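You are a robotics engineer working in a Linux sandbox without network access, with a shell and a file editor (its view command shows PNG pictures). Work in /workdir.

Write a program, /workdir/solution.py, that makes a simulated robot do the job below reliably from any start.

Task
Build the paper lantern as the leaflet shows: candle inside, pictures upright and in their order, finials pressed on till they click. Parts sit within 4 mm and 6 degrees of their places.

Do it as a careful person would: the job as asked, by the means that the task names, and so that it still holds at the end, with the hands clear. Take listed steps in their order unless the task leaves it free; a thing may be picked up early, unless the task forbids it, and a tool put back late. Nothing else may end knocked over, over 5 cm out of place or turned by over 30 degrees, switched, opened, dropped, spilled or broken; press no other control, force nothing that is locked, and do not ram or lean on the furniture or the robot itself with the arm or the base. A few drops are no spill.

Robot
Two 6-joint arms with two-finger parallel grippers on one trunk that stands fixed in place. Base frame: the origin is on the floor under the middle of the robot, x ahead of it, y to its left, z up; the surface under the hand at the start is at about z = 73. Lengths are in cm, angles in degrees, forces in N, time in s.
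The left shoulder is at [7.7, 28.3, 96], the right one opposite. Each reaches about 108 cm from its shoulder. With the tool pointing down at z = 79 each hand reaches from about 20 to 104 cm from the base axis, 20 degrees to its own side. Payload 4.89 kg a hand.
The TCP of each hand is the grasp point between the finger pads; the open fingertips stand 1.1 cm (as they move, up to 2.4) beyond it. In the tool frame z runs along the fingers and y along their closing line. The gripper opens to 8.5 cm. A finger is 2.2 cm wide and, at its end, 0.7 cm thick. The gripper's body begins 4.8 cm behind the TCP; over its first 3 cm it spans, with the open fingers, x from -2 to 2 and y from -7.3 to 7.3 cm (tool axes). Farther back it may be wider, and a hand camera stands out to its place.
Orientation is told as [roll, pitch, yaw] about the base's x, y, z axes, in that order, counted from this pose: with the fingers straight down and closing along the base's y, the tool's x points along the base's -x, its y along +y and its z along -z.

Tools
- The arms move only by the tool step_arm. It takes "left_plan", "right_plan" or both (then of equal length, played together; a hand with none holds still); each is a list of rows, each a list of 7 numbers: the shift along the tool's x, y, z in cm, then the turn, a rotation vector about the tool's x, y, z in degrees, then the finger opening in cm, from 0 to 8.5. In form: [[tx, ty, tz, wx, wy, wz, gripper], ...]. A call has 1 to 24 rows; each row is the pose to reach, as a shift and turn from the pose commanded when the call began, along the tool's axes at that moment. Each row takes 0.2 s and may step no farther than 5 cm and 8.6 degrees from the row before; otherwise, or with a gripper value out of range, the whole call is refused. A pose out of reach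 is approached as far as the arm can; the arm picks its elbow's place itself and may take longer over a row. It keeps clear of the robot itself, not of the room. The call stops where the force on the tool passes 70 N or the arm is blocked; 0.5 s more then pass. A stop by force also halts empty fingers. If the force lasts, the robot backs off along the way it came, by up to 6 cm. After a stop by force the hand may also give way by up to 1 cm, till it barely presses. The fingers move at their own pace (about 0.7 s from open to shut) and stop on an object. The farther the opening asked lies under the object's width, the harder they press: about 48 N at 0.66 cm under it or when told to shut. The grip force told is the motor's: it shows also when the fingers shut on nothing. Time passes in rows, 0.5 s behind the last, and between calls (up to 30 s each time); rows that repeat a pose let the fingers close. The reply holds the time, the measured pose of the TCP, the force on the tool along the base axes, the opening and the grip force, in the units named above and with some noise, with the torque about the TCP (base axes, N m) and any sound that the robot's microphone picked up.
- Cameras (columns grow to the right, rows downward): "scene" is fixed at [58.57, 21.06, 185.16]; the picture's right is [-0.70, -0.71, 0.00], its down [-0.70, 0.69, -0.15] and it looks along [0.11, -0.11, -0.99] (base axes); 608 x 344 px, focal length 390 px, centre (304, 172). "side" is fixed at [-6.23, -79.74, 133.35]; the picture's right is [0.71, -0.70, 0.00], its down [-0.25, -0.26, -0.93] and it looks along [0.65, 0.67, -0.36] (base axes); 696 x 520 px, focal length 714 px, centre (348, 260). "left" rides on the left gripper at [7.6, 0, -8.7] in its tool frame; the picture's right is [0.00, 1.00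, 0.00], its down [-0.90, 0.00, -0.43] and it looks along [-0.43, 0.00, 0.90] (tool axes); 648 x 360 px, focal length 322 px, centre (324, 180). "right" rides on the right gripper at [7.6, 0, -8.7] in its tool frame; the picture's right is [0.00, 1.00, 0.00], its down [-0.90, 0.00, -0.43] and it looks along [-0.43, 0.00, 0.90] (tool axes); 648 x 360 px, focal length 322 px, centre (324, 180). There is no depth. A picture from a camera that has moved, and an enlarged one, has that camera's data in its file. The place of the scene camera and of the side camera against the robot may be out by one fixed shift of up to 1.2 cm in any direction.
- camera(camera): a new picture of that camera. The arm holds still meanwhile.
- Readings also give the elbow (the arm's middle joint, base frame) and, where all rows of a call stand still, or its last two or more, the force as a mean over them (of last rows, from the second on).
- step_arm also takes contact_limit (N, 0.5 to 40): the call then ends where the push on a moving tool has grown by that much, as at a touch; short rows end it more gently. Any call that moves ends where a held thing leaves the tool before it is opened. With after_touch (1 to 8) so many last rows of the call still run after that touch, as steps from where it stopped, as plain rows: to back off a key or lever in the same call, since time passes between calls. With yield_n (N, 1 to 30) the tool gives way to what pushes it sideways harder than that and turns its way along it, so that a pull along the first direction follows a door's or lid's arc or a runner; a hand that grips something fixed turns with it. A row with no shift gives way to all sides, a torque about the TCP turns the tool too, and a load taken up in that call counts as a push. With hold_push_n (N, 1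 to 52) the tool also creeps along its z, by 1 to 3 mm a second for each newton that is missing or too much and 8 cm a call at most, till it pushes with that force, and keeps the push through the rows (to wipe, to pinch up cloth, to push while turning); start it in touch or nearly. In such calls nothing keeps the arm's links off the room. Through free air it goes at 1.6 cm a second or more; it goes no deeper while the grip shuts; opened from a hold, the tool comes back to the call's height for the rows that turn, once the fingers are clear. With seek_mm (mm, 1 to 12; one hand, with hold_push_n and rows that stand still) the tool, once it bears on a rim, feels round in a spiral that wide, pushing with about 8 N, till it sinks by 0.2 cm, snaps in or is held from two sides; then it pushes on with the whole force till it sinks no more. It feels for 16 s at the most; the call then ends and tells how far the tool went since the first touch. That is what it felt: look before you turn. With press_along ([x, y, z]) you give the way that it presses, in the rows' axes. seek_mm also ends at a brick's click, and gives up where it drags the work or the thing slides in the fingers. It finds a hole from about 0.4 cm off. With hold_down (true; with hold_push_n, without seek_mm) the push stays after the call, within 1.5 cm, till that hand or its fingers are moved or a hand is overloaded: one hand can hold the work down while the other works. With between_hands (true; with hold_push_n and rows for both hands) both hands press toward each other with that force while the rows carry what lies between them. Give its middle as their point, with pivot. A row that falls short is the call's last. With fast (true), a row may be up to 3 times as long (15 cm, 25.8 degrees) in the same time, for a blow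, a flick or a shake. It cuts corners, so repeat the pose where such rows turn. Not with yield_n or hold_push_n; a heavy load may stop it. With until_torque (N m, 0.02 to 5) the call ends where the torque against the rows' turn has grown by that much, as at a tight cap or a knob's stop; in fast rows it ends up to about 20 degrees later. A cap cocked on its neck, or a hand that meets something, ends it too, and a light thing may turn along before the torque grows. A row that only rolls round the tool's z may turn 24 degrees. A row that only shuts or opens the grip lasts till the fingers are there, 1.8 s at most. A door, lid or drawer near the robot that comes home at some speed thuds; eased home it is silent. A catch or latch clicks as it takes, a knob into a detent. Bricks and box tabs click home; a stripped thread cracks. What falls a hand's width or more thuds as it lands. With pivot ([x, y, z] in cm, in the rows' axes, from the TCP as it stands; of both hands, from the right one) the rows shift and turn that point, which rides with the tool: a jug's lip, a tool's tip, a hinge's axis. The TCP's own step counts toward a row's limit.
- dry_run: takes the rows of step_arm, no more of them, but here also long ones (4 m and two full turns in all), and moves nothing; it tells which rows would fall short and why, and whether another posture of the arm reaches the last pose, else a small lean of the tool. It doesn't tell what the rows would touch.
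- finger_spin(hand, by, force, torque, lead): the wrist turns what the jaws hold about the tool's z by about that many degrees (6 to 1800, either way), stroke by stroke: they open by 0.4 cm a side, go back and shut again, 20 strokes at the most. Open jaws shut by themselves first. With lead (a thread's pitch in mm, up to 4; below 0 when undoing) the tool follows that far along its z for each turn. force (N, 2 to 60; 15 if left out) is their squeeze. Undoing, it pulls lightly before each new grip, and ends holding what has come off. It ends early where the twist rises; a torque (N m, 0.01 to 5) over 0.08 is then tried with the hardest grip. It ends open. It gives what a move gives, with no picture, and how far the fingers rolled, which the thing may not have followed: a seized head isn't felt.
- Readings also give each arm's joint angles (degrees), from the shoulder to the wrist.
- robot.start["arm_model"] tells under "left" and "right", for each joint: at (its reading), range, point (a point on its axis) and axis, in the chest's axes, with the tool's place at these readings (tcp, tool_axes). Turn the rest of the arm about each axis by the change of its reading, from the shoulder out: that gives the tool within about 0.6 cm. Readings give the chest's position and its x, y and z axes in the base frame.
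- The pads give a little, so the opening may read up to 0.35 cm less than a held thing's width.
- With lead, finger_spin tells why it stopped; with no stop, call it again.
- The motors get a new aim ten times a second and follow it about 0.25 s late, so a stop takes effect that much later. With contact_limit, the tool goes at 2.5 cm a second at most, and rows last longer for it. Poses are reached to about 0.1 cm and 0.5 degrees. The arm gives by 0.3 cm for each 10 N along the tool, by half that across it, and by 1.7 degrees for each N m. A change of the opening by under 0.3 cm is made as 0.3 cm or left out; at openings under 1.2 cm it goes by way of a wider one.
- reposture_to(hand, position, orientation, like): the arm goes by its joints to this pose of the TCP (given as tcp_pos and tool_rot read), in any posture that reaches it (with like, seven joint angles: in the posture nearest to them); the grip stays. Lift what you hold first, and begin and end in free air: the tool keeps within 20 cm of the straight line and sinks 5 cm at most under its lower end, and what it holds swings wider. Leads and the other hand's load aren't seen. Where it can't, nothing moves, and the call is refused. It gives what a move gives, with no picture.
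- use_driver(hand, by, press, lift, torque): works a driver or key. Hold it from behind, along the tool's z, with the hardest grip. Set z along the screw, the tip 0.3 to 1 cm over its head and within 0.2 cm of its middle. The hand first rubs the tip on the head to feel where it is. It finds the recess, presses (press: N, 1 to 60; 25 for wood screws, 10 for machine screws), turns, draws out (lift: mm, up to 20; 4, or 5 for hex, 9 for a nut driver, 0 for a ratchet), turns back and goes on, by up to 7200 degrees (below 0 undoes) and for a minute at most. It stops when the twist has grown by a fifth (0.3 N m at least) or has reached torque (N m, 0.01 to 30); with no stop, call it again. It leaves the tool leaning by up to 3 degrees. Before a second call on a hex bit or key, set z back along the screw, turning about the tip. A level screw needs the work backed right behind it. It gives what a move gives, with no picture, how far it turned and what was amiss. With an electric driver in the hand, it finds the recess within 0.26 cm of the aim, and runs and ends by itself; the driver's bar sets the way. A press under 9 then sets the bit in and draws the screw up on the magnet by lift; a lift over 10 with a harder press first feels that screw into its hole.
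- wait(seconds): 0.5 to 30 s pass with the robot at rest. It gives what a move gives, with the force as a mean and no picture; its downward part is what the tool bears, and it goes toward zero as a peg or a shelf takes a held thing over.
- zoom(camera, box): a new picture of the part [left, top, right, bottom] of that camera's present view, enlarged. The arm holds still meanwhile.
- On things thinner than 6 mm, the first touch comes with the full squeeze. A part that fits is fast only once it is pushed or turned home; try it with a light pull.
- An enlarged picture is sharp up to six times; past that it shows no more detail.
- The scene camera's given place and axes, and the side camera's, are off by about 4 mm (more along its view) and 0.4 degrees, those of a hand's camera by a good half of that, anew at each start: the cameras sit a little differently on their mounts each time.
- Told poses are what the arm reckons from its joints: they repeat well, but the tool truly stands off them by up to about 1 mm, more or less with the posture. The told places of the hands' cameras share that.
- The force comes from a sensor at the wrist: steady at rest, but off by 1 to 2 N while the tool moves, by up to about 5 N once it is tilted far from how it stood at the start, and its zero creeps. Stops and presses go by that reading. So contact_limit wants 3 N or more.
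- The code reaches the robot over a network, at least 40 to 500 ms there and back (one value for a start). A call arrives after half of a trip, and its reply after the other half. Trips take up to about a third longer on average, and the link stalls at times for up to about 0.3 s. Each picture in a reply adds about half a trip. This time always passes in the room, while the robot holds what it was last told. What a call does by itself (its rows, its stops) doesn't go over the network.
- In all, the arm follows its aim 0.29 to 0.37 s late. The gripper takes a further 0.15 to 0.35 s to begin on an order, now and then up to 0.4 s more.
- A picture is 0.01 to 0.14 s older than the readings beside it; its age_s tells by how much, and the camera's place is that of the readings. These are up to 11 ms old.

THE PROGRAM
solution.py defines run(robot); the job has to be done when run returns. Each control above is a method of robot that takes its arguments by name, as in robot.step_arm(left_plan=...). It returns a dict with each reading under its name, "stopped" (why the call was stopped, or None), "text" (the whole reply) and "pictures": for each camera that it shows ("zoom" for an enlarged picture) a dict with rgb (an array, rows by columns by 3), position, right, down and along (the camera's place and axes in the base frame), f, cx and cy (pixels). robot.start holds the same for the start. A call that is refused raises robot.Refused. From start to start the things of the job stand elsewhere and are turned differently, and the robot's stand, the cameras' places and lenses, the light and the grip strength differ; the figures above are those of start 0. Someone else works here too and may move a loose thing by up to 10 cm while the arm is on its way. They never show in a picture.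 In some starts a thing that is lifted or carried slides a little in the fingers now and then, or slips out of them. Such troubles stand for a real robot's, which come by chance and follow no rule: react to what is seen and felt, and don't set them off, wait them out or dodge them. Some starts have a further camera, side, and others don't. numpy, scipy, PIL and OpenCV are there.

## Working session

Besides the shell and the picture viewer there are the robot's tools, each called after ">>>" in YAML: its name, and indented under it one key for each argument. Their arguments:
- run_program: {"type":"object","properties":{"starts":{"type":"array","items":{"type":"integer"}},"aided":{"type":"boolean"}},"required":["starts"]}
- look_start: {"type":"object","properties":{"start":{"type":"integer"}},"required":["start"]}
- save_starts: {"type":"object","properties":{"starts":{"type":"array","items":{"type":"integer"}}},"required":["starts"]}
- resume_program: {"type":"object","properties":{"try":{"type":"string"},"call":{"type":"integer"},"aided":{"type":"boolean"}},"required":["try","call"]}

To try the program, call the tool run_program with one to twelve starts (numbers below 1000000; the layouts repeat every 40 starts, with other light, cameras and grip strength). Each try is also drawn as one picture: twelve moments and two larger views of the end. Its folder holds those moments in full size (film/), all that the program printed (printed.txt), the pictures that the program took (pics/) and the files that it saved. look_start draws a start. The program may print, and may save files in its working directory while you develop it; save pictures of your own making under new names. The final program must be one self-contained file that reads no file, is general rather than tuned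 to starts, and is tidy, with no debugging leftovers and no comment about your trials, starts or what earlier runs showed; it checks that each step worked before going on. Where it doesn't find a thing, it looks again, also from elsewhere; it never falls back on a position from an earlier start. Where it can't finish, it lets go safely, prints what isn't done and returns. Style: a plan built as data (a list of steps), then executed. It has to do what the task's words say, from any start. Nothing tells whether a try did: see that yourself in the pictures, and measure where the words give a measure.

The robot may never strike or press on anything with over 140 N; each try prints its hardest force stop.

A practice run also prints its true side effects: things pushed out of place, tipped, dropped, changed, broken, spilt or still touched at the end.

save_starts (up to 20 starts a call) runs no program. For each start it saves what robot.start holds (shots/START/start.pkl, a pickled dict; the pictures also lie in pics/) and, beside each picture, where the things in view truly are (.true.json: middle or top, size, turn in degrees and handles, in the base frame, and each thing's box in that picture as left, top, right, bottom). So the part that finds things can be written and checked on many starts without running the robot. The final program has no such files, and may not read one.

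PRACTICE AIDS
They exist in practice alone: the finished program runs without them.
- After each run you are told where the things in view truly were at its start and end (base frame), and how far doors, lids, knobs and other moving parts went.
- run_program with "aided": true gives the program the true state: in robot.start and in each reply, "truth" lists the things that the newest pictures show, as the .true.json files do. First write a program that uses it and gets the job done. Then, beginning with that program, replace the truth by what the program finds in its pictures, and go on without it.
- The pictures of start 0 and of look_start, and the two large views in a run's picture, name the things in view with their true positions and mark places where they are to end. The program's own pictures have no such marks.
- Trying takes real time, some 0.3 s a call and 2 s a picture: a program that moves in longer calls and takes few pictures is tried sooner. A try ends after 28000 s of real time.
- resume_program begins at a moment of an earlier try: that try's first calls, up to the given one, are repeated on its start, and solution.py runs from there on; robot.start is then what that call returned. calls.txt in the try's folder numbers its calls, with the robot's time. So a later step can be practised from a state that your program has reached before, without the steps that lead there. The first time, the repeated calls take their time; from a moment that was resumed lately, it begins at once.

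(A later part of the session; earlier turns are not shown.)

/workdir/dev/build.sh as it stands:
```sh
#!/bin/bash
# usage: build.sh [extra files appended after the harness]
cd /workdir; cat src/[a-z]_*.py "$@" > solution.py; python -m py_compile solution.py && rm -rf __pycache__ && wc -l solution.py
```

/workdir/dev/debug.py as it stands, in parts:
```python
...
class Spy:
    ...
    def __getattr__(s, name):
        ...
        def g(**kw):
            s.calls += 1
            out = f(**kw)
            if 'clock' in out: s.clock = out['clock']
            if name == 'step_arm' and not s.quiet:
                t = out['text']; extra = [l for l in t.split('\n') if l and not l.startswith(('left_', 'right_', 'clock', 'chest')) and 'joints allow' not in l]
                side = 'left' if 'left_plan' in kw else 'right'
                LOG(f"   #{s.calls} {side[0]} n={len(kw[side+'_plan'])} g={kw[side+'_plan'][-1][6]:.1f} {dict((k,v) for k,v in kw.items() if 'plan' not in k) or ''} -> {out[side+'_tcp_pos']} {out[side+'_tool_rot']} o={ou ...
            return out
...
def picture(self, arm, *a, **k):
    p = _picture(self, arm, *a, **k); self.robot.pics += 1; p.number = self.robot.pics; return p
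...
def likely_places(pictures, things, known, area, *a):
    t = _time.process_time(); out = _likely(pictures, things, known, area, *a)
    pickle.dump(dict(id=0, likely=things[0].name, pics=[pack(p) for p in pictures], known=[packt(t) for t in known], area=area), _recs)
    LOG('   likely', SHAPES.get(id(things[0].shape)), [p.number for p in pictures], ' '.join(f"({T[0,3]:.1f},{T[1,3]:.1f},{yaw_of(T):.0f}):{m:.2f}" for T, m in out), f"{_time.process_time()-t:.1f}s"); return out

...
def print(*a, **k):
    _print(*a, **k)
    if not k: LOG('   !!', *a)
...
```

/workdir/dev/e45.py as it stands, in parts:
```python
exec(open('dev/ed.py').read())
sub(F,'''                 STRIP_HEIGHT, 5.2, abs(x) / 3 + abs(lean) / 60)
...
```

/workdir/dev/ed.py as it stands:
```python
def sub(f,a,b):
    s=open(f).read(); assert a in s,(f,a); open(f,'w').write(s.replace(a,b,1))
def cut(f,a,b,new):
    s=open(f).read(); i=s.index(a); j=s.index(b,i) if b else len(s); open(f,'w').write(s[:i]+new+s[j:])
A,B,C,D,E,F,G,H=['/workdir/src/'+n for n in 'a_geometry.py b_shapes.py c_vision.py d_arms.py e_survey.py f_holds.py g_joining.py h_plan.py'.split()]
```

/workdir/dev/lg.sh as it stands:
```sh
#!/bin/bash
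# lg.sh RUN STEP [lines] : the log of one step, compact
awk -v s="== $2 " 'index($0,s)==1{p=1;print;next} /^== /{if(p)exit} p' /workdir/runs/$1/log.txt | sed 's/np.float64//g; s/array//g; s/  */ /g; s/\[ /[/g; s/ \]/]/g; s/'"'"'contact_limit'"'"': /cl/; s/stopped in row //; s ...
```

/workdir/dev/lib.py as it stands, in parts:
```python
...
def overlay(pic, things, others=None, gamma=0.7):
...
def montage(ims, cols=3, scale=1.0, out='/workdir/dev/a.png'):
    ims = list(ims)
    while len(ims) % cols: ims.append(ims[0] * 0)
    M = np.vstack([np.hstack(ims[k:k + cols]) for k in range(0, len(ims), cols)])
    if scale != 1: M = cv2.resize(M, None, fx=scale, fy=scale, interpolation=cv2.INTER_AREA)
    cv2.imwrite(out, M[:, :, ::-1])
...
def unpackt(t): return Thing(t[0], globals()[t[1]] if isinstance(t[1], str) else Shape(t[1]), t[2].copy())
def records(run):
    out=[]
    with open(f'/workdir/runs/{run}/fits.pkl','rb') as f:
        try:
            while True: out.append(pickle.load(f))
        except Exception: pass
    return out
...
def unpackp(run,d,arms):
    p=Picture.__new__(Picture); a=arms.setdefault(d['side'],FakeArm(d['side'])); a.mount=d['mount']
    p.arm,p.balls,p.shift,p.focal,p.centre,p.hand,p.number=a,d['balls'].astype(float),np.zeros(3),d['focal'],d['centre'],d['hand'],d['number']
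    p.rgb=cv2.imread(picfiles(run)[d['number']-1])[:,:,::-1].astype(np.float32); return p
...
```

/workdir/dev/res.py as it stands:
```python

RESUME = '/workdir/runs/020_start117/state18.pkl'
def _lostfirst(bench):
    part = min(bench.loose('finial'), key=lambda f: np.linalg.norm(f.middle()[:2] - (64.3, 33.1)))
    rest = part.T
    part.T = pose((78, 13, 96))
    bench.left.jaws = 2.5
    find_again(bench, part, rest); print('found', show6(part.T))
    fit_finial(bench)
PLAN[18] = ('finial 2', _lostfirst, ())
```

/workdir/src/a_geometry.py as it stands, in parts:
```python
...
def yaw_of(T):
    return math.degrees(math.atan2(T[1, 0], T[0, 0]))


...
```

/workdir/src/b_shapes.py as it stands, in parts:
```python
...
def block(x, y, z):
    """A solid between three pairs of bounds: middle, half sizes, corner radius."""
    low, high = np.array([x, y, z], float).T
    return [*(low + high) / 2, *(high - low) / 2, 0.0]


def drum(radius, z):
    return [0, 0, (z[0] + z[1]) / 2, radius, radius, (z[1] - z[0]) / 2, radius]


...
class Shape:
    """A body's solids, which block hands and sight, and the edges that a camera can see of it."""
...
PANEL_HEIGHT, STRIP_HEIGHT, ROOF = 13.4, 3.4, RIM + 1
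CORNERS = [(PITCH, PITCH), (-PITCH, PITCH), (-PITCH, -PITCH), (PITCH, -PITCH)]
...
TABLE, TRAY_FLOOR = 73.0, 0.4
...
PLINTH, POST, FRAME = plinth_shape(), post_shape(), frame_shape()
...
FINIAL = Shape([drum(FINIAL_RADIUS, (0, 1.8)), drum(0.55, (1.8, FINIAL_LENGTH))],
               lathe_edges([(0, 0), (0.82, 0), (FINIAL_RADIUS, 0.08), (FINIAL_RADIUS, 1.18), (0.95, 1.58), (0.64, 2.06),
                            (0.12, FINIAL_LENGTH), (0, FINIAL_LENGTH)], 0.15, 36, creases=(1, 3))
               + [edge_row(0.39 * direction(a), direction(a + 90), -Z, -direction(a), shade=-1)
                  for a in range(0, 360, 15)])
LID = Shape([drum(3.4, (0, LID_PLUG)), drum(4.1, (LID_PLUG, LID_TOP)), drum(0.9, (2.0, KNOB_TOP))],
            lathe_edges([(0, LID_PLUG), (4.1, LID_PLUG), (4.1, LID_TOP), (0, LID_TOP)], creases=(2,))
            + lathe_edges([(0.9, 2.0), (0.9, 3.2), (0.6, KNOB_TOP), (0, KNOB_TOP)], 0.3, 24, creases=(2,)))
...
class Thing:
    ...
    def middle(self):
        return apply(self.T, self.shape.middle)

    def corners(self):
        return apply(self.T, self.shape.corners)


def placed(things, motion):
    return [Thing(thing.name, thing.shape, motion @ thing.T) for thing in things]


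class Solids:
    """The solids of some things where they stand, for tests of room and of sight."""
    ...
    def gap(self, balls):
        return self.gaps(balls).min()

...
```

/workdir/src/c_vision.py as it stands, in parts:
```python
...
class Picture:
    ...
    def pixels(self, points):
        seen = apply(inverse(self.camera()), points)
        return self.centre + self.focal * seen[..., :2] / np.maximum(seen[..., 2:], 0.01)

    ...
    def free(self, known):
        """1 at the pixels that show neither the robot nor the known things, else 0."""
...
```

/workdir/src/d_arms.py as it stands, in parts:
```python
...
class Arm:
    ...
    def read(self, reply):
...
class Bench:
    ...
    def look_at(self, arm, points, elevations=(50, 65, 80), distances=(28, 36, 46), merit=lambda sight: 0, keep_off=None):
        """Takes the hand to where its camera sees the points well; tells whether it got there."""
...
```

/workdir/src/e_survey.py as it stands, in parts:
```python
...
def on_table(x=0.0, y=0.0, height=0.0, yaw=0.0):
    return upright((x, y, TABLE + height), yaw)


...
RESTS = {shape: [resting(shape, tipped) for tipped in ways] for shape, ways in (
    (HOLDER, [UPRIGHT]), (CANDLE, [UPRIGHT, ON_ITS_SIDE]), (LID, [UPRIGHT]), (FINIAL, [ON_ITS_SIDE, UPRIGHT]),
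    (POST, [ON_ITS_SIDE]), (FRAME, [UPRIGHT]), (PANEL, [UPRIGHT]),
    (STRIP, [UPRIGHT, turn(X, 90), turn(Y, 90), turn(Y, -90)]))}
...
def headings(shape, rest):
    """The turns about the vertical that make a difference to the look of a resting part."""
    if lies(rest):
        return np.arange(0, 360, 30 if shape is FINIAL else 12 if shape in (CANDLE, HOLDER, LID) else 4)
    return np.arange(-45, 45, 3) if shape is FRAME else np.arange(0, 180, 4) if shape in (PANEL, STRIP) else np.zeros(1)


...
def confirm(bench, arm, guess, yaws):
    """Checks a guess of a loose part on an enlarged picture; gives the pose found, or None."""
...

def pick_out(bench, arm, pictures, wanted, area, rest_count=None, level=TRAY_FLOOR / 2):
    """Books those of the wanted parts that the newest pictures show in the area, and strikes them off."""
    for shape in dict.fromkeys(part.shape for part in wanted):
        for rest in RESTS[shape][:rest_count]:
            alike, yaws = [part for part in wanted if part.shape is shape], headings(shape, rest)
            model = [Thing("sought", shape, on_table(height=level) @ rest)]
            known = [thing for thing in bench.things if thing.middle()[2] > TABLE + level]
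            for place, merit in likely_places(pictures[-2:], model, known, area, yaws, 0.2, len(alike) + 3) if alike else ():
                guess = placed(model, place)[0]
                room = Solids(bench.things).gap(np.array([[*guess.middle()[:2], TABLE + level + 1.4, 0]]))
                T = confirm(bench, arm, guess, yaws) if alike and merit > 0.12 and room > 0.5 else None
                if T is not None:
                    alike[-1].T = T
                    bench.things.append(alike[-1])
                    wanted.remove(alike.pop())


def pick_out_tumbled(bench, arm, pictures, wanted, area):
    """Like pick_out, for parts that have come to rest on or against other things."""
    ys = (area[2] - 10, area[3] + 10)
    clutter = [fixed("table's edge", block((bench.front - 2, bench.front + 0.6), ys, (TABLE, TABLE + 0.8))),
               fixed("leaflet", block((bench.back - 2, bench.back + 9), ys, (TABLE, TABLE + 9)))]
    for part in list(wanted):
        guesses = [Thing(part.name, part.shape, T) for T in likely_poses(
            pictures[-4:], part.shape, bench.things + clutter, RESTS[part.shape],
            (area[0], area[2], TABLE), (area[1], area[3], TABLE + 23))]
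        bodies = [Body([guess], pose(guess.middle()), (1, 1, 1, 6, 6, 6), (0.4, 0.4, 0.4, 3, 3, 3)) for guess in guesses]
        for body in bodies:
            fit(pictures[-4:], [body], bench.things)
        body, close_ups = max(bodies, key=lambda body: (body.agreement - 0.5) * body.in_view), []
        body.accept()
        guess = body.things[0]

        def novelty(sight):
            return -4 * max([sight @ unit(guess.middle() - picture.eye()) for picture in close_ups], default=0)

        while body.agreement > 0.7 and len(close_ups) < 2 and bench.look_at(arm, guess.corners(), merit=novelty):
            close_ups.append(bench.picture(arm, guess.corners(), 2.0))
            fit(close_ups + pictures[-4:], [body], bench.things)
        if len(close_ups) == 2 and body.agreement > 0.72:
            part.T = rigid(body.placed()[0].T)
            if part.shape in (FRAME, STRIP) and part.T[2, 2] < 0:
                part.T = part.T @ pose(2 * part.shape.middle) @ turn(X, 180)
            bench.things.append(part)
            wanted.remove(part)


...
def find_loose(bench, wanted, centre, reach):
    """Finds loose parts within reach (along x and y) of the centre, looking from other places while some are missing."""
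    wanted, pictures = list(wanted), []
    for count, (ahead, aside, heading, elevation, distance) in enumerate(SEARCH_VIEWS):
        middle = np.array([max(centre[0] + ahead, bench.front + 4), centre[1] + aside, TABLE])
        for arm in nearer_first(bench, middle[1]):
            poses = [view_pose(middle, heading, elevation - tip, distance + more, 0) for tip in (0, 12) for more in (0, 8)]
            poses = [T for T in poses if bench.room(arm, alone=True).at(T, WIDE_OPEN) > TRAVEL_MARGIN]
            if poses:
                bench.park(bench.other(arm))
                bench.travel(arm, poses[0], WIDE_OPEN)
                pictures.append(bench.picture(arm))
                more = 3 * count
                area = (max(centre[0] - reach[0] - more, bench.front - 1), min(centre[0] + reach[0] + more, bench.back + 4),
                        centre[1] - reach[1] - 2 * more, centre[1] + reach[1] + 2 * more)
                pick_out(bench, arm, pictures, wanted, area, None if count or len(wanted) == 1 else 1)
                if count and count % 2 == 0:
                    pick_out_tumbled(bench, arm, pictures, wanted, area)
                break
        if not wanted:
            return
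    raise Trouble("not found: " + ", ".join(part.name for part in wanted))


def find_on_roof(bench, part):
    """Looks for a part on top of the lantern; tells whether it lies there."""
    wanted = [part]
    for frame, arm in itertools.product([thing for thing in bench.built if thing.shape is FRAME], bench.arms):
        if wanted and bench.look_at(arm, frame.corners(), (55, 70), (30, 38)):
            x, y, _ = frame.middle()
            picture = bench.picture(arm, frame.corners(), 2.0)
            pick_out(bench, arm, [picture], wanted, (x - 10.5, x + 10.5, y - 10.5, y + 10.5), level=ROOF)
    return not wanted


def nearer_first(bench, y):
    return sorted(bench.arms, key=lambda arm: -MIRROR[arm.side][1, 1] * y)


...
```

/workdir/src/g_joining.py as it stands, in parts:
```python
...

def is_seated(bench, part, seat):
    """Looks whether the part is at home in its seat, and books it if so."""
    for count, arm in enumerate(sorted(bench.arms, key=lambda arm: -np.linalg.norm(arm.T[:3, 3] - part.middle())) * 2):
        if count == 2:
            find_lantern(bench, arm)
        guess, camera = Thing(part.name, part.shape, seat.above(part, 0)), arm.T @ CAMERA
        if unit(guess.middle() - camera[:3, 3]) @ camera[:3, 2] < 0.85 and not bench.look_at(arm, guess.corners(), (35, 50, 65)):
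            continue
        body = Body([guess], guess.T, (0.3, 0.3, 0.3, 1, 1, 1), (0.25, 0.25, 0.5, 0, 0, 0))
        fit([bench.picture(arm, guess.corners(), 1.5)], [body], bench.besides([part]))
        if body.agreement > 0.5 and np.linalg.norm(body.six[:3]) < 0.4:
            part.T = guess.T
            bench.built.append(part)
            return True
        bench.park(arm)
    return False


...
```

View /workdir/dev/a.png

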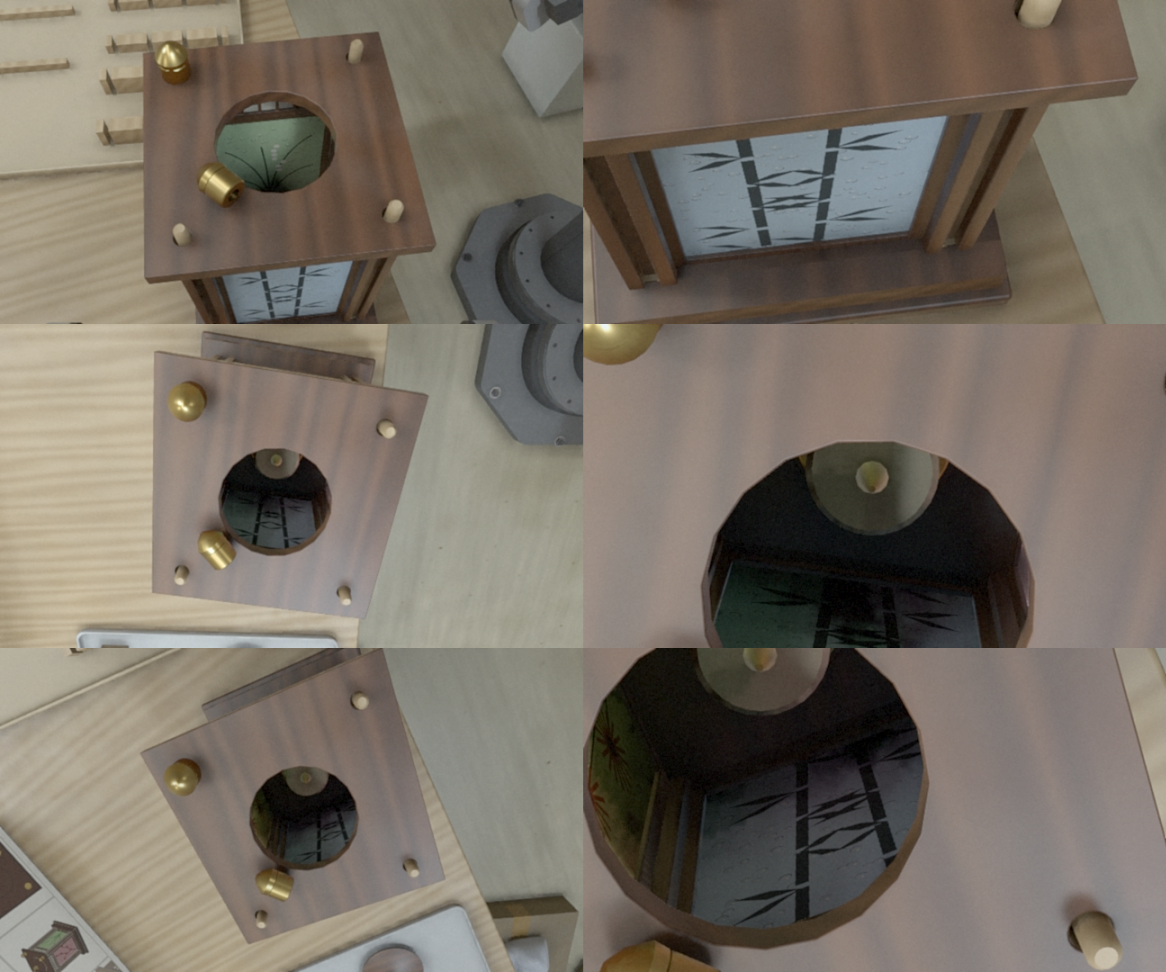

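```bash
cd /workdir; python - <<'E'
exec(open('dev/ed.py').read())
cut(E,"def pick_out(bench","def pick_out_tumbled",'''def pick_out(bench, arm, pictures, wanted, area, known, level=TRAY_FLOOR / 2, rest_count=None):
    """Books those of the wanted parts that the newest pictures show in the area, and strikes them off."""
    for shape in dict.fromkeys(part.shape for part in wanted):
        for rest in RESTS[shape][:rest_count]:
            alike, yaws = [part for part in wanted if part.shape is shape], headings(shape, rest)
            model = [Thing("sought", shape, on_table(height=level) @ rest)]
            for place, merit in likely_places(pictures[-2:], model, known, area, yaws, 0.2, len(alike) + 3) if alike else ():
                guess = placed(model, place)[0]
                room = Solids(known).gap(np.array([[*guess.middle()[:2], TABLE + level + 1.4, 0]]))
                T = confirm(bench, arm, guess, yaws) if alike and merit > 0.12 and room > 0.5 else None
                if T is not None:
                    alike[-1].T = T
                    bench.things.append(alike[-1])
                    wanted.remove(alike.pop())


''')
sub(E,"pick_out(bench, arm, pictures, wanted, area, None if count or len(wanted) == 1 else 1)","pick_out(bench, arm, pictures, wanted, area, bench.things, rest_count=None if count or len(wanted) == 1 else 1)")
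cut(E,"def find_on_roof","def nearer_first",'''OFF_THE_ROOF = Shape([drum(2.2, (1, 2))] + [block(*bounds, (1, 2)) for far in ((-14, -8.2), (8.2, 14))
                                            for bounds in ((far, (-14, 14)), ((-14, 14), far))])


def find_on_roof(bench, part):
    """Looks for a part on top of the lantern; tells whether it lies there."""
    wanted = [part]
    for frame, arm in itertools.product([thing for thing in bench.built if thing.shape is FRAME], bench.arms):
        if wanted and bench.look_at(arm, frame.corners(), (60, 75), (32, 38)):
            x, y, z = frame.middle()
            known = [Thing("air", OFF_THE_ROOF, frame.T)] + [thing for thing in bench.things if thing.middle()[2] > z + 1]
            pick_out(bench, arm, [bench.picture(arm)], wanted, (x - 10.5, x + 10.5, y - 10.5, y + 10.5), known, ROOF)
    return not wanted


''')
E
dev/build.sh dev/debug.py dev/res.py
```

```text
2271 solution.py
```

>>> resume_program:
  try: "020_start117"
  call: 573

```text
start 117: the program ran to its end; ended at 1445 s after 181 calls; force stops 0; side effects: none; picture: runs/022_start117/film.png
truly, at the start (base frame, cm): lantern plinth middle [83.7, 11.9, 74.8], turned -92.0 degrees; lantern post middle [90.9, 51.3, 84.0], turned -92.0 degrees; lantern post middle [90.7, 45.3, 84.0], turned -92.0 degrees; lantern post middle [90.5, 39.3, 84.0], turned -92.0 degrees; lantern post middle [90.3, 33.3, 84.0], turned -92.0 degrees; plum panel middle [73.4, -15.9, 80.1], turned -100.0 degrees; lattice strip middle [78.9, -29.9, 75.1], turned -100.0 degrees; orchid panel middle [81.3, -17.3, 80.1], turned -100.0 degrees; lattice strip middle [75.0, -29.2, 75.1], turned -100.0 degrees; chrysanthemum panel middle [69.5, -15.2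, 80.1], turned -100.0 degrees; lattice strip middle [71.1, -28.5, 75.1], turned -100.0 degrees; bamboo panel middle [77.3, -16.6, 80.1], turned -100.0 degrees; lattice strip middle [67.1, -27.8, 75.1], turned -100.0 degrees; candle holder middle [83.6, 34.0, 74.5], turned -172.0 degrees; battery candle middle [66.9, 52.3, 77.4], turned 9.0 degrees; top frame middle [88.8, -30.2, 74.9], turned -100.0 degrees
truly, at the end (base frame, cm): lantern plinth middle [69.2, 4.9, 74.8], turned -98.0 degrees; lantern post middle [64.6, 11.1, 84.7], turned -98.0 degrees; lantern post middle [63.0, 0.2, 84.7], turned -99.0 degrees; lantern post middle [75.4, 9.5, 84.7], turned -99.0 degrees; lantern post middle [73.9, -1.4, 84.7], turned -99.0 degrees; plum panel middle [63.8, 5.7, 82.7], turned -98.0 degrees; lattice strip middle [63.8, 5.7, 91.1], turned -99.0 degrees; orchid panel middle [68.4, -0.6, 82.7], turned 172.0 degrees; lattice strip middle [70.1, 10.3, 91.1], turned -8.0 degrees; lattice strip middle [74.6, 4.0, 91.1], turned -99.0 degrees; bamboo panel middle [70.1, 10.3, 82.7], turned -9.0 degrees; lattice strip middle [68.4, -0.6, 91.1], turned -8.0 degrees; battery candle middle [69.3, 4.9, 80.5], turned -29.0 degrees; top frame middle [69.3, 4.8, 93.5], turned -98.0 degrees; lantern roof middle [73.5, 35.4, 75.3], turned -2.0 degrees; brass finial middle [73.9, -1.4, 95.2], turned -170.0 degrees
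found [ 78.52  43.95  74.28 135.31 -36.42 112.26]
the finial is not between the fingers: looking for it
stopped at 'finial 2': not found: finial
not done: finial 2, finial 3, finial 4, lid
```

```bash
cd /workdir; dev/lg.sh 022_start117 18 400 150 | grep -v "sought 0.[0-6]" | head -60
```

```text
== 18 finial 2 call 548 t=0 real=1
 #549 l n=9 g=8.5 -> [74.07,35.22,90.79] [0.1,25.6,15.0] o=8.48 F=[2.4,0.4,-0.7] 
 fit1 [1] finial 0.10 [0.06 -0.05 -0. 0. 0. -0.03]
 fit2 [1] finial 0.10 [0.01 -0.06 -0. 0. 0. -0.16]
 #551 l n=10 g=8.5 -> [73.07,19.51,109.78] [0.3,45.4,75.1] o=8.48 F=[3.4,-1.4,-1.3] 
 likely FINIAL [2] (68.1,5.8,-30):0.36 (71.5,5.2,180):0.28 (76.9,-0.4,0):0.26 (65.5,7.6,150):0.26 0.3s
 likely FINIAL [2] (68.3,7.2,0):0.30 (73.1,7.6,0):0.26 (71.9,5.6,0):0.22 (76.7,-0.4,0):0.20 0.0s
 #556 r n=6 g=8.5 -> [62.9,3.22,114.77] [0.0,-14.4,15.0] o=8.52 F=[0.2,0.4,-0.6] 
 likely FINIAL [6] (67.9,6.6,-60):0.35 (69.1,2.6,90):0.29 (70.7,-4.2,-90):0.26 (69.1,0.2,-90):0.23 0.3s
 likely FINIAL [6] (68.9,2.2,0):0.23 (67.7,6.8,0):0.22 (69.5,6.6,0):0.21 (70.7,4.8,0):0.20 0.0s
 #560 r n=14 g=8.5 -> [49.99,-47.93,112.97] [0.0,0.1,0.1] o=8.52 F=[0.2,0.1,0.1] 
 #561 l n=13 g=8.5 -> [74.17,12.97,106.79] [-0.2,0.4,0.2] o=8.48 F=[0.6,0.8,0.2] 
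 likely FINIAL [9] (74.4,11.6,-90):0.10 (65.0,13.0,-90):0.10 (65.2,15.4,-90):0.07 (76.2,14.0,-90):0.07 0.4s
 likely FINIAL [9] (73.6,12.0,0):0.09 (74.8,14.0,0):0.07 (65.4,13.4,0):0.07 (77.0,13.8,0):0.05 0.1s
 #563 l n=5 g=8.5 -> [62.21,13.01,100.81] [-0.2,-2.4,0.2] o=8.48 F=[0.6,0.1,0.1] 
 likely FINIAL [9,10] (74.2,31.8,-150):0.27 (89.0,28.6,180):0.21 (93.2,30.4,-120):0.20 (75.0,29.4,-60):0.18 1.3s
 likely FINIAL [9,10] (74.4,31.8,0):0.24 (92.8,29.8,0):0.16 (73.2,29.4,0):0.15 (90.0,31.2,0):0.14 0.1s
 #570 l n=6 g=8.5 -> [73.34,27.69,102.57] [0.2,-4.5,-30.1] o=8.48 F=[0.3,0.0,-0.6] 
 likely FINIAL [10,16] (72.2,32.8,60):0.37 (74.8,32.8,120):0.24 (91.8,-6.8,120):0.23 (85.0,-0.8,150):0.21 2.1s
 #572 l n=8 g=8.5 -> [82.83,2.12,96.73] [0.3,-24.3,-44.9] o=8.48 F=[1.2,-1.7,0.2] 
 likely FINIAL [10,16] (72.4,32.2,0):0.27 (92.4,-7.6,0):0.23 (59.8,29.4,0):0.16 (59.8,31.4,0):0.16 0.2s
 #576 l n=12 g=8.5 -> [66.79,25.42,90.65] [0.1,25.3,-30.2] o=8.48 F=[0.3,1.9,0.2] 
 fit95 [9,10,16] finial 0.31 [0.03 0.37 -0.58 -0.59 0.28 0.27]
 fit96 [9,10,16] finial 0.40 [-0.08 0.04 -0.01 2.89 -2.44 3.04]
 fit97 [9,10,16] finial 0.44 [0.16 0.07 -0.32 -0.74 2.51 -4.84]
 fit98 [9,10,16] finial 0.00 [-0.12 0.16 -0.34 0.18 0.27 -0.2]
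 fit99 [9,10,16] finial 0.00 [0. 0. 0. 0. 0. 0.]
 #579 l n=10 g=8.5 -> [50.0,47.99,112.96] [-0.3,0.0,-0.1] o=8.48 F=[0.8,0.1,0.3] 
 #580 r n=14 g=8.5 -> [73.36,-3.7,102.55] [-0.1,-4.7,29.8] o=8.52 F=[-0.2,-0.4,0.1] 
 likely FINIAL [16,22] (71.6,33.0,60):0.30 (93.2,30.4,-90):0.27 (79.0,43.8,-120):0.24 (93.4,32.2,-120):0.23 2.7s
 #582 r n=7 g=8.5 -> [79.69,16.91,104.78] [0.1,-24.6,45.0] o=8.52 F=[-0.5,-0.1,-0.1] 
 likely FINIAL [16,22] (71.6,32.6,0):0.24 (79.0,43.8,0):0.21 (93.0,29.8,0):0.20 (69.2,-9.8,0):0.17 0.2s
 #586 r n=12 g=8.5 -> [76.92,-11.9,91.09] [0.2,25.3,-14.9] o=8.52 F=[-0.6,0.2,1.4] 
 #588 r n=14 g=8.5 -> [50.05,-47.99,113.07] [0.0,0.2,-0.2] o=8.52 F=[0.7,0.1,-0.4] 
 #589 l n=12 g=8.5 -> [69.77,13.03,99.31] [-0.1,-22.5,0.3] o=8.48 F=[-0.8,-0.8,-0.4] 
 likely FINIAL [22,27] (78.8,43.8,-30):0.28 (93.2,30.6,-90):0.25 (93.8,49.8,-90):0.24 (93.4,32.2,-120):0.23 3.0s
 likely FINIAL [22,27] (69.2,-9.4,0):0.21 (78.8,44.0,0):0.17 (93.0,29.6,0):0.16 (75.0,32.2,0):0.16 0.3s
 #594 l n=11 g=8.5 -> [61.93,-11.33,91.21] [0.0,-24.5,14.9] o=8.48 F=[-1.2,-0.8,1.2] 
 fit164 [10,16,22,27] finial 0.26 [0.03 -0.43 -0.05 1.23 -4.41 4.1]
 fit165 [10,16,22,27] finial 0.34 [-0.46 -0.32 -0.07 1.19 -0.93 -0.27]
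 fit166 [10,16,22,27] finial 0.54 [-0.16 0.17 -0.03 -2.87 1.53 0.01]
 fit167 [10,16,22,27] finial 0.38 [0.1 -0.15 0.04 1.21 0.16 -1.1]
 fit168 [10,16,22,27] finial 0.00 [0.01 0.32 -0.44 0.24 -0.5 0.93]
 #597 l n=19 g=8.5 -> [50.01,48.02,113.03] [-0.1,-0.2,-0.1] o=8.48 F=[0.2,-0.7,-0.4] 
 #598 r n=12 g=8.5 -> [62.56,-7.01,102.55] [-0.2,-4.5,0.3] o=8.52 F=[0.4,-0.6,-0.7] 
 likely FINIAL [27,33] (93.6,42.0,-90):0.36 (93.4,37.0,-90):0.33 (71.2,32.8,-90):0.27 (93.8,50.2,-90):0.24 3.1s
 #600 r n=17 g=8.5 -> [86.65,16.22,98.36] [-0.2,55.5,-105.2] o=8.52 F=[-2.8,-0.1,0.3] 
 likely FINIAL [27,33] (93.2,42.0,0):0.22 (71.4,33.0,0):0.19 (93.0,37.6,0):0.19 (59.8,4.0,0):0.17 0.3s
 #606 r n=14 g=8.5 -> [57.75,-3.7,90.63] [-0.1,25.4,-105.1] o=8.52 F=[-0.7,-0.2,0.9] 
 #608 r n=16 g=8.5 -> [49.99,-47.99,113.03] [0.1,-0.1,0.0] o=8.52 F=[-0.2,0.3,-0.3] 
 #609 l n=7 g=8.5 -> [62.61,33.02,102.52] [0.2,-4.6,0.0] o=8.48 F=[0.4,0.5,0.1] 
 likely FINIAL [33,40] (93.6,42.4,-90):0.29 (93.4,39.0,-90):0.29 (71.6,33.0,60):0.28 (88.2,-33.2,-120):0.27 3.7s
 #613 l n=21 g=8.5 -> [81.83,-17.13,92.81] [17.3,29.5,-155.5] o=8.48 F=[-1.2,-1.9,0.3] 
 #614 l n=6 g=8.5 -> [76.64,-30.06,88.07] [-0.2,40.5,164.9] o=8.48 F=[-1.0,-2.6,-0.8] 
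 likely FINIAL [33,40] (89.4,-31.4,0):0.25 (96.6,12.2,0):0.25 (71.2,33.0,0):0.24 (99.6,10.8,0):0.20 0.3s
 #617 l n=12 g=8.5 -> [87.52,9.87,98.54] [0.0,25.3,-165.0] o=8.48 F=[-1.0,-1.3,0.6] 
 fit247 [22,27,33,40] finial 0.31 [-0.17 -0.69 0.44 1.53 1.65 -2.99]
 fit248 [22,27,33,40] finial 0.00 [0. 0. 0. 0. 0. 0.]
 fit249 [22,27,33,40] finial 0.25 [-0.14 0.09 0.08 -4.81 3.61 0.54]
 fit250 [22,27,33,40] finial 0.65 [0.22 0.17 0.47 -1.02 -0.67 1.01]
```

```bash
cd /workdir; cat > dev/t41.py <<'E'
exec(open('dev/lib.py').read())
run='022_start117'
rs=[r for r in records(run) if r.get('likely')]
ims=[]
for r in (rs[0],rs[2]):
    arms={}; pics=[unpackp(run,d,arms) for d in r['pics']]; known=[unpackt(t) for t in r['known']]
    p=pics[0]; model=[Thing('s',FINIAL,on_table(height=ROOF)@RESTS[FINIAL][0])]
    out=likely_places(pics,model,known,r['area'],np.arange(0,360,30),0.2,12)
    print([(round(T[0,3],1),round(T[1,3],1),round(yaw_of(T)),round(m,2)) for T,m in out])
    im=overlay(p,[placed(model,T)[0] for T,m in out[:6]])
    im=(im*(0.5+0.5*p.free(known)[...,None])).astype(np.uint8)
    u,v=p.pixels(np.array([69.2,4.9,94])).astype(int); print(u,v)
    ims.append(cv2.resize(im[max(v-110,0):max(v-110,0)+220,u-130:u+130],None,fx=2.3,fy=2.3))
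montage(ims,2)
E
python dev/t41.py
```

```text
[(np.float64(68.1), np.float64(5.8), -30, 0.36), (np.float64(71.5), np.float64(5.2), 180, 0.28), (np.float64(76.9), np.float64(-0.4), 0, 0.26), (np.float64(65.5), np.float64(7.6), 150, 0.26), (np.float64(74.5), np.float64(-0.6), 180, 0.24), (np.float64(60.5), np.float64(1.2), 90, 0.23), (np.float64(78.3), np.float64(8.2), 180, 0.22), (np.float64(77.9), np.float64(5.6), 180, 0.21), (np.float64(77.5), np.float64(2.8), 180, 0.2), (np.float64(62.5), np.float64(1.2), 90, 0.2), (np.float64(71.1), np.float64(-0.8), 180, 0.18), (np.float64(73.5), np.float64(3.6), -30, 0.16)]
318 120
[(np.float64(67.9), np.float64(6.6), -60, 0.35), (np.float64(69.1), np.float64(2.6), 90, 0.29), (np.float64(70.7), np.float64(-4.2), -90, 0.26), (np.float64(69.1), np.float64(0.2), -90, 0.23), (np.float64(73.7), np.float64(-4.6), -90, 0.23), (np.float64(66.7), np.float64(-3.6), -90, 0.23), (np.float64(75.3), np.float64(12.0), 180, 0.2), (np.float64(61.1), np.float64(-2.8), -90, 0.19), (np.float64(73.1), np.float64(7.2), -60, 0.19), (np.float64(68.9), np.float64(13.0), 180, 0.18), (np.float64(71.3), np.float64(12.6), 180, 0.18), (np.float64(75.5), np.float64(9.4), -120, 0.18)]
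327 125
```

View /workdir/dev/a.png

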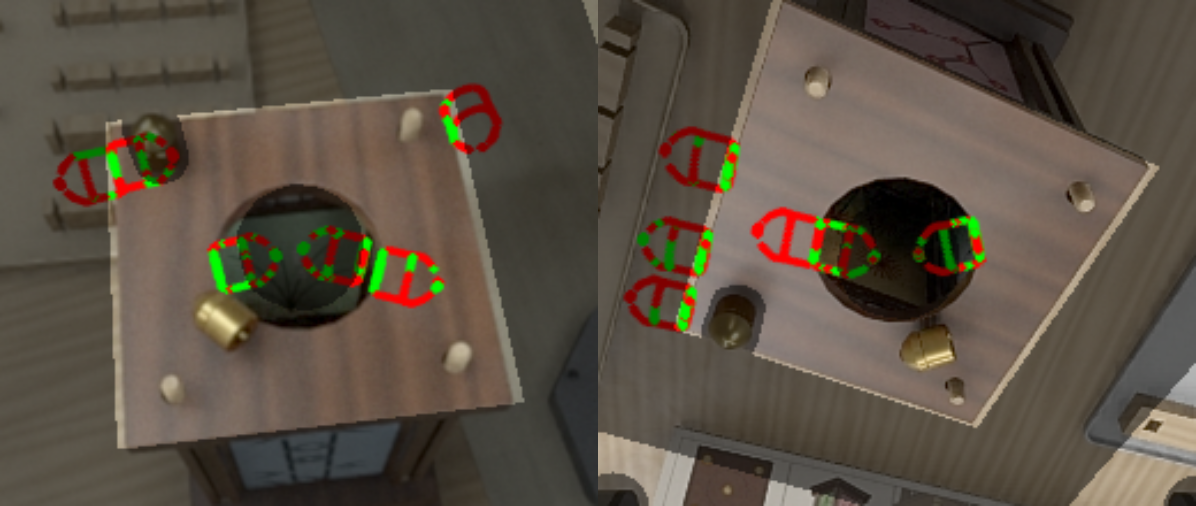

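```bash
cd /workdir; python - <<'E'
exec(open('dev/ed.py').read())
cut(E,"OFF_THE_ROOF =","def find_on_roof",'''ROOF_EDGES = Shape([drum(3.55, (0.9, 1))] + [block((x - 0.3, x + 0.3), (y - 0.3, y + 0.3), (1, 2)) for x, y in CORNERS]
                   + [block(*bounds, (0.9, 1)) for far in ((-15, -7.45), (7.45, 15))
                      for bounds in ((far, (-15, 15)), ((-15, 15), far))])


''')
sub(E,'Thing("air", OFF_THE_ROOF, frame.T)','Thing("edges", ROOF_EDGES, frame.T)')
sub('dev/t41.py',"    p=pics[0];","    known[0].shape=ROOF_EDGES; p=pics[0];")
sub('dev/t41.py',"(round(T[0,3],1),round(T[1,3],1),","(float(round(T[0,3],1)),float(round(T[1,3],1)),")
sub('dev/t41.py',"0.2,12)","0.2,5)")
E
python dev/t41.py
```

```text
Traceback (most recent call last):
  File "/workdir/dev/t41.py", line 6, in <module>
    arms={}; pics=[unpackp(run,d,arms) for d in r['pics']]; known=[unpackt(t) for t in r['known']]
                                                                   ~~~~~~~^^^
  File "<string>", line 43, in unpackt
KeyError: 'OFF_THE_ROOF'
```

```bash
cd /workdir; sed -i "s/^run='022_start117'/run='022_start117'; OFF_THE_ROOF=ROOF_EDGES/" dev/t41.py; python dev/t41.py
```

```text
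[(72.7, 7.0, 30, 0.27), (73.3, -0.6, 90, 0.18), (71.1, -0.8, 180, 0.16), (66.7, -0.2, 180, 0.11), (63.3, 12.8, -30, 0.08)]
318 120
[(72.9, 7.2, -60, 0.2), (73.1, -1.2, 180, 0.16), (73.9, 5.0, -60, 0.1), (62.7, -1.6, 90, 0.09), (72.1, -3.2, 90, 0.08)]
327 125
```

```bash
cd /workdir; cat runs/020_start119/printed.txt; dev/lg.sh 020_start119 16 900 150 | grep -v "sought\|^ #\|likely" | grep -v "frame 0.[0-5]" | head -30
```

```text
DROP frame row 12/18
the frame has left the fingers: looking for it
SKIP fit_frame there is no room to take the frame
stopped at 'top frame': no frame
not done: top frame, finial 1, finial 2, finial 3, finial 4, lid
== 16 top frame call 413 t=915 real=1329
 move frame ((1.2),'right',([0. ,5.42,1.51,0. ,0. ,0.]),0) 0.1s
 fit147 [135] frame 0.97 [0.38 0.02 0.04 0. 0. 0.04]
 fit148 [136] frame 0.93 [0.03 0.04 0.03 0. 0. -0.01]
 !! DROP frame row 12/18
 !! the frame has left the fingers: looking for it
 fit151 [140] plinth+ 0.57 [-0.06 0.14 -0.02 0. 0. 3.3]
 fit152 [141] plinth+ 0.39 [0.26 -0.24 0.02 0. 0. -1.58]
 fit153 [143] plinth+ 0.57 [0.29 -0. -0.05 0. 0. 0.56]
 fit154 [144] plinth+ 0.35 [0.03 -0.41 0.01 0. 0. -2.76]
 fit155 [146] plinth+ 0.70 [0.28 -0.08 -0.01 0. 0. 0.39]
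 fit183 [152,155,158,161] frame 0.61 [0.54 -0.08 0.14 -2.05 -3.45 3.11]
 fit209 [163,164,169,173] frame 0.72 [0.63 -0.75 0.4 4.23 -4.75 3.94]
 fit213 [176,163,164,169,173] frame 0.70 [0.08 0.19 0.47 4.97 -0.24 0.58]
 fit214 [176,177,163,164,169,173] frame 0.74 [0.13 0.24 0.42 5.94 -0.18 0.57]
 fit215 [178] lid 0.84 [0. -0.01 -0.01 0. 0. 0.]
 fit216 [179] finial 0.98 [-0.09 -0.18 -0. 0. 0. 1.26]
 fit217 [180] finial 0.94 [0.03 0.05 -0.01 0. 0. 1.35]
 fit218 [180] finial 0.64 [-0.01 0.01 -0. 0. 0. -0.2]
 fit219 [181] finial 0.97 [0.06 0.04 -0. 0. 0. 0.1]
 fit220 [182] finial 0.93 [-0.02 0.05 -0. 0. 0. -0.05]
 fit221 [182] finial 0.68 [-0.03 0.01 -0. 0. 0. -0.8]
 move frame None 0.0s
 fit222 [183] lid 0.81 [0.02 0.07 -0. 0. 0. 0.]
 fit223 [184] finial 0.95 [0.05 -0.06 -0.01 0. 0. -0.16]
 fit224 [184] finial 0.69 [0.02 -0.05 -0. 0. 0. 1.5]
 fit225 [185] finial 0.91 [0.02 -0. -0. 0. 0. -1.22]
 fit226 [185] finial 0.64 [0.05 0.01 -0. 0. 0. -2.07]
 fit227 [186] finial 0.99 [0. -0.01 -0. 0. 0. -0.04]
 fit228 [187] finial 0.91 [-0. -0.03 -0. 0. 0. 0.14]
```

```bash
cd /workdir; grep -hE "fit[0-9]+ \[([0-9]+, ){4,5}[0-9]+\] (frame|strip|finial|lid|holder) " runs/020_*/log.txt runs/022*/log.txt | awk '{for(i=1;i<=NF;i++) if($i ~ /^(frame|strip|finial|lid|holder)$/) print NF, $i, $(i+1)}' | awk '{printf "%s %s; ", $2, $3}'; echo; for s in 114 115 120 121; do echo "-- $s"; cat runs/020_start$s/printed.txt | cut -c1-120; done
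```

```text
frame 0.93; frame 0.44; frame 0.90; frame 0.91; frame 0.91; frame 0.58; frame 0.87; frame 0.50; frame 0.90; finial 0.73; finial 0.70; frame 0.88; frame 0.63; frame 0.70; frame 0.74; frame 0.92; frame 0.40; strip 0.88; frame 0.94; frame 0.89; frame 0.58; finial 0.75; finial 0.73; 
-- 114
the strip has left the fingers: looking for it
DROP strip row 4/15
the strip has left the fingers: looking for it
DROP strip row 8/14
the strip has left the fingers: looking for it
SKIP fit_strip there is no room to take the strip
DROP frame row 7/13
the frame has left the fingers: looking for it
DROP finial row 12/19
the finial has left the fingers: looking for it
SKIP fit_finial there is no room to take the finial
the lantern is built
-- 115
DROP strip row 1/17
the strip has left the fingers: looking for it
the strip is not as it was: looking for it
the strip could not be lined up with its seat: trying another hold
the strip is not as it was: looking for it
the strip is not as it was: looking for it
SKIP fit_strip there is no room to take the strip
DROP finial row 7/17
the finial has left the fingers: looking for it
DROP finial row 1/21
the finial has left the fingers: looking for it
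DROP lid row 1/14
the lid has left the fingers: looking for it
the lantern is built
-- 120
DROP strip row 6/19
the strip has left the fingers: looking for it
the strip has left the fingers: looking for it
the strip could not be lined up with its seat: trying another hold
the strip is not between the fingers: looking for it
SKIP fit_strip there is no room to take the strip
DROP frame row 2/17
the frame has left the fingers: looking for it
DROP finial row 10/19
the finial has left the fingers: looking for it
SKIP fit_finial not found: finial
the lantern is built
-- 121
DROP finial row 13/18
the finial has left the fingers: looking for it
a finial was pressed on, but was not heard to click
the lantern is built
```

```bash
cd /workdir; python - <<'E'
exec(open('dev/ed.py').read())
sub(E,"if len(close_ups) == 2 and body.agreement > 0.72:","if len(close_ups) == 2 and body.agreement > 0.8 and Solids(bench.things).gap(np.array([[*guess.middle(), 0]])) > 0:")
E
grep -n "DROP finial\|not heard\|^== " runs/020_start121/log.txt | tail -9; awk '/DROP finial/{p=1} p{print} /not heard/{exit}' runs/020_start121/log.txt | grep -v "sought\|likely" | sed 's/np.float64//g; s/array//g; s/  */ /g; s/\[ /[/g; s/ \]/]/g; s/'"'"'contact_limit'"'"': /cl/; s/stopped in row //; s/, /,/g' | cut -c1-170 | tail -48
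```

```text
457:== 16 top frame call 410 t=934 real=1286
480:== 17 finial 1 call 434 t=986 real=1355
514:== 18 finial 2 call 463 t=1047 real=1474
528:   !! DROP finial row 13/18
550:   !! a finial was pressed on, but was not heard to click
551:== 19 finial 3 call 492 t=1117 real=1570
627:== 20 finial 4 call 537 t=1218 real=1743
701:== 21 lid call 581 t=1324 real=1902
727:== end call 609 t=1385 real=1971
 !! DROP finial row 13/18
 #473 l n=17 g=3.9 -> [74.07,9.3,99.07] [1.5,-71.7,-40.8] o=3.85 F=[-0.5,-0.7,7.6] heard: thud
 #474 l n=2 g=0.0 -> [74.09,9.33,99.07] [1.5,-71.7,-40.9] o=0.0 F=[-0.1,-0.4,7.4] 
 !! the finial has left the fingers: looking for it
 #475 l n=2 g=2.5 -> [74.09,9.33,99.07] [1.5,-71.7,-40.9] o=2.48 F=[-0.4,-0.3,7.4] 
 #476 r n=2 g=8.5 -> [49.96,-47.97,113.13] [0.1,0.4,0.2] o=8.53 F=[0.5,1.8,0.9] 
 #477 r n=15 g=8.5 -> [71.88,1.61,111.76] [0.0,-24.4,59.9] o=8.53 F=[1.2,0.3,1.4] 
 fit148 [149] finial 0.37 [-0.14 0.28 0.24 -0.05 -0.01 0.]
 #479 r n=15 g=8.5 -> [49.99,-48.01,113.04] [-0.1,0.2,-0.1] o=8.53 F=[1.0,1.2,1.5] 
 fit149 [150] finial 0.78 [-0.06 -0.21 -0.17 0.01 -0.08 -0.01]
 #481 l n=14 g=0.0 -> [75.54,8.04,103.4] [0.1,-0.1,0.0] o=0.0 F=[0.5,-0.1,-0.1] 
 #482 l n=21 g=0.0 {cl4} -> [75.57,8.04,99.32] [0.1,-0.1,0.0] o=0.0 F=[0.3,-0.4,0.7] 
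 #483 l n=6 g=0.0 {cl4} -> [75.61,8.05,98.1] [0.1,-0.1,0.0] o=0.0 F=[-0.4,0.4,0.3] 
 #484 l n=8 g=0.0 {'hold_push_n': 52,'press_along': [0.0017453283658983088,-0.0017453257076118663,0.9999969538288952]} -> [75.75,8.02,97.49] [-0.4,-1.7,0.0] o=0.0 F=[-1.1
 #485 l n=1 g=0.0 -> [75.78,8.01,97.51] [-0.2,-1.1,0.0] o=0.0 F=[-0.6,1.6,32.5] 
 #486 l n=1 g=0.0 -> [75.7,8.02,97.51] [-0.1,-0.7,0.0] o=0.0 F=[-0.9,1.0,20.4] 
 #487 l n=1 g=0.0 -> [75.71,8.02,97.52] [-0.1,-0.4,0.0] o=0.0 F=[-0.2,0.3,11.0] 
 #488 l n=1 g=0.0 -> [75.66,8.02,97.54] [0.0,-0.3,0.0] o=0.0 F=[0.7,0.6,5.0] 
 #489 l n=1 g=0.0 -> [75.7,8.01,97.55] [0.0,-0.2,0.0] o=0.0 F=[0.7,0.4,3.5] 
 #490 l n=1 g=0.0 -> [75.66,8.12,97.54] [0.0,-0.2,0.0] o=0.0 F=[0.8,-0.3,2.4] 
 #491 l n=1 g=0.0 -> [75.64,8.12,97.56] [0.1,-0.1,0.0] o=0.0 F=[0.8,-0.2,0.4] 
 #492 l n=5 g=0.0 -> [75.58,7.96,103.33] [0.1,-0.1,0.0] o=0.0 F=[0.4,0.0,-0.7] 
 !! a finial was pressed on,but was not heard to click
```

```bash
cd /workdir; python - <<'E'
import glob,re,collections
d=collections.defaultdict(list)
for f in sorted(glob.glob('runs/0[12][0-9]_start*/log.txt')):
    if f<'runs/017': continue
    L=open(f).read().split('\n')
    for i,l in enumerate(L):
        if l.startswith('== ') and i>3:
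            prev=[x for x in L[max(i-14,0):i] if re.match(r'\s+fit\d+ \[\d+\] ',x)]
            if prev:
                m=re.match(r'\s+fit\d+ \[\d+\] (.*?) ([01]\.\d\d) ',prev[-1]); d[m.group(1).split()[-1]].append(float(m.group(2)))
for k,v in d.items(): print(k,len(v),sorted(v)[:14],sorted(v)[len(v)//2])
E
grep -c "heard: snap" runs/019_*/log.txt | tr '\n' ' '; grep -h "'hold_push_n': 52" runs/01[789]*/log.txt | wc -l;  grep -h "'hold_push_n': 48" runs/01[789]*/log.txt | wc -l
```

```text
sought 42 [0.45, 0.47, 0.49, 0.5, 0.52, 0.52, 0.53, 0.53, 0.54, 0.55, 0.55, 0.56, 0.57, 0.57] 0.65
plinth 40 [0.51, 0.56, 0.6, 0.7, 0.88, 0.9, 0.91, 0.91, 0.92, 0.94, 0.94, 0.94, 0.94, 0.95] 0.97
holder 41 [0.95, 0.96, 0.96, 0.96, 0.96, 0.96, 0.97, 0.97, 0.97, 0.97, 0.97, 0.97, 0.97, 0.98] 0.98
candle 41 [0.89, 0.9, 0.91, 0.91, 0.92, 0.93, 0.93, 0.93, 0.93, 0.93, 0.94, 0.94, 0.94, 0.94] 0.95
post 164 [0.62, 0.62, 0.66, 0.66, 0.7, 0.71, 0.72, 0.72, 0.72, 0.73, 0.73, 0.75, 0.75, 0.76] 0.9
panel 160 [0.93, 0.93, 0.93, 0.93, 0.95, 0.96, 0.96, 0.96, 0.96, 0.96, 0.96, 0.96, 0.97, 0.97] 0.99
strip 156 [0.63, 0.88, 0.89, 0.9, 0.9, 0.9, 0.9, 0.9, 0.91, 0.91, 0.91, 0.91, 0.91, 0.92] 0.98
frame 36 [0.85, 0.88, 0.89, 0.9, 0.9, 0.9, 0.9, 0.9, 0.9, 0.91, 0.91, 0.91, 0.91, 0.92] 0.94
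finial 139 [0.78, 0.92, 0.92, 0.94, 0.95, 0.95, 0.95, 0.95, 0.95, 0.95, 0.96, 0.96, 0.96, 0.96] 0.99
lid 33 [0.67, 0.67, 0.68, 0.73, 0.76, 0.76, 0.77, 0.77, 0.77, 0.77, 0.77, 0.77, 0.78, 0.78] 0.78
runs/019_start100/log.txt:4 runs/019_start101/log.txt:4 runs/019_start102/log.txt:0 runs/019_start103/log.txt:5 runs/019_start104/log.txt:4 runs/019_start106/log.txt:4 runs/019_start108/log.txt:4 runs/019_start109/log.txt:4 runs/019_start110/log.txt:4 runs/019_start112/log.txt:4 runs/019_start97/log.txt:4 runs/019_start98/log.txt:5 14
121
```

```bash
cd /workdir; python - <<'E'
exec(open('dev/ed.py').read())
sub(G,'''def is_seated(bench, part, seat):''','''SEATED_AGREEMENT = {POST: 0.55, LID: 0.58, FINIAL: 0.85}


def is_seated(bench, part, seat):''')
sub(G,"if body.agreement > 0.5 and np.linalg.norm(body.six[:3]) < 0.4:","if body.agreement > SEATED_AGREEMENT.get(part.shape, 0.75) and np.linalg.norm(body.six[:3]) < 0.4:")
E
dev/lg.sh 020_start117 21 70 160 | grep -v "sought\|^ *File\|^ *~\|^ *\^" | sed -n 8,42p
```

```text
 fit527 [285] lid 0.79 [0.01 -0. 0.02 0. 0. 0.]
 #769 l n=2 g=0.0 -> [73.22,35.46,77.83] [0.2,-14.9,-0.2] o=1.8 F=[-0.3,-0.4,7.1] 
 #770 l n=10 g=0.0 {cl15} -> [73.26,35.48,81.51] [0.3,-14.8,-0.2] o=1.8 F=[-0.3,-0.4,-0.5] 
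 !! DROP lid row 7/14
 #771 l n=11 g=3.8 -> [68.93,5.13,105.53] [0.4,-14.4,-24.2] o=3.84 F=[0.3,-0.6,-0.2] heard: thud
 #772 l n=2 g=0.0 -> [68.94,5.16,105.52] [0.2,-14.4,-24.2] o=0.0 F=[0.5,-0.7,-0.2] 
 !! the lid has left the fingers: looking for it
 #773 l n=2 g=2.5 -> [68.94,5.17,105.53] [0.2,-14.4,-24.2] o=2.48 F=[0.3,-0.8,-0.2] 
 #774 r n=2 g=8.5 -> [49.97,-48.0,112.97] [0.0,-0.1,0.0] o=8.52 F=[-0.1,0.0,-0.5] 
 #775 r n=13 g=8.5 -> [63.48,-4.98,109.37] [0.0,-39.3,59.9] o=8.52 F=[-1.5,0.8,-0.8] 
 fit528 [286] lid 0.27 [-0.11 0.2 0.2 -0.14 -0.04 -0.]
 #777 r n=13 g=8.5 -> [50.03,-48.01,113.01] [0.0,-0.1,-0.2] o=8.52 F=[0.2,0.2,-0.7] 
 fit529 [287] lid 0.24 [-0.27 -0.02 -0.18 0.02 -0.15 0.]
 !! SKIP fit_lid the left hand has no clear way
Traceback (most recent call last):
<run_path>.Lost: the lid has left the fingers

During handling of the above exception,another exception occurred:

Traceback (most recent call last):
<run_path>.Trouble: the left hand has no clear way

 !! while clearing the left hand: the left hand has no clear way
```

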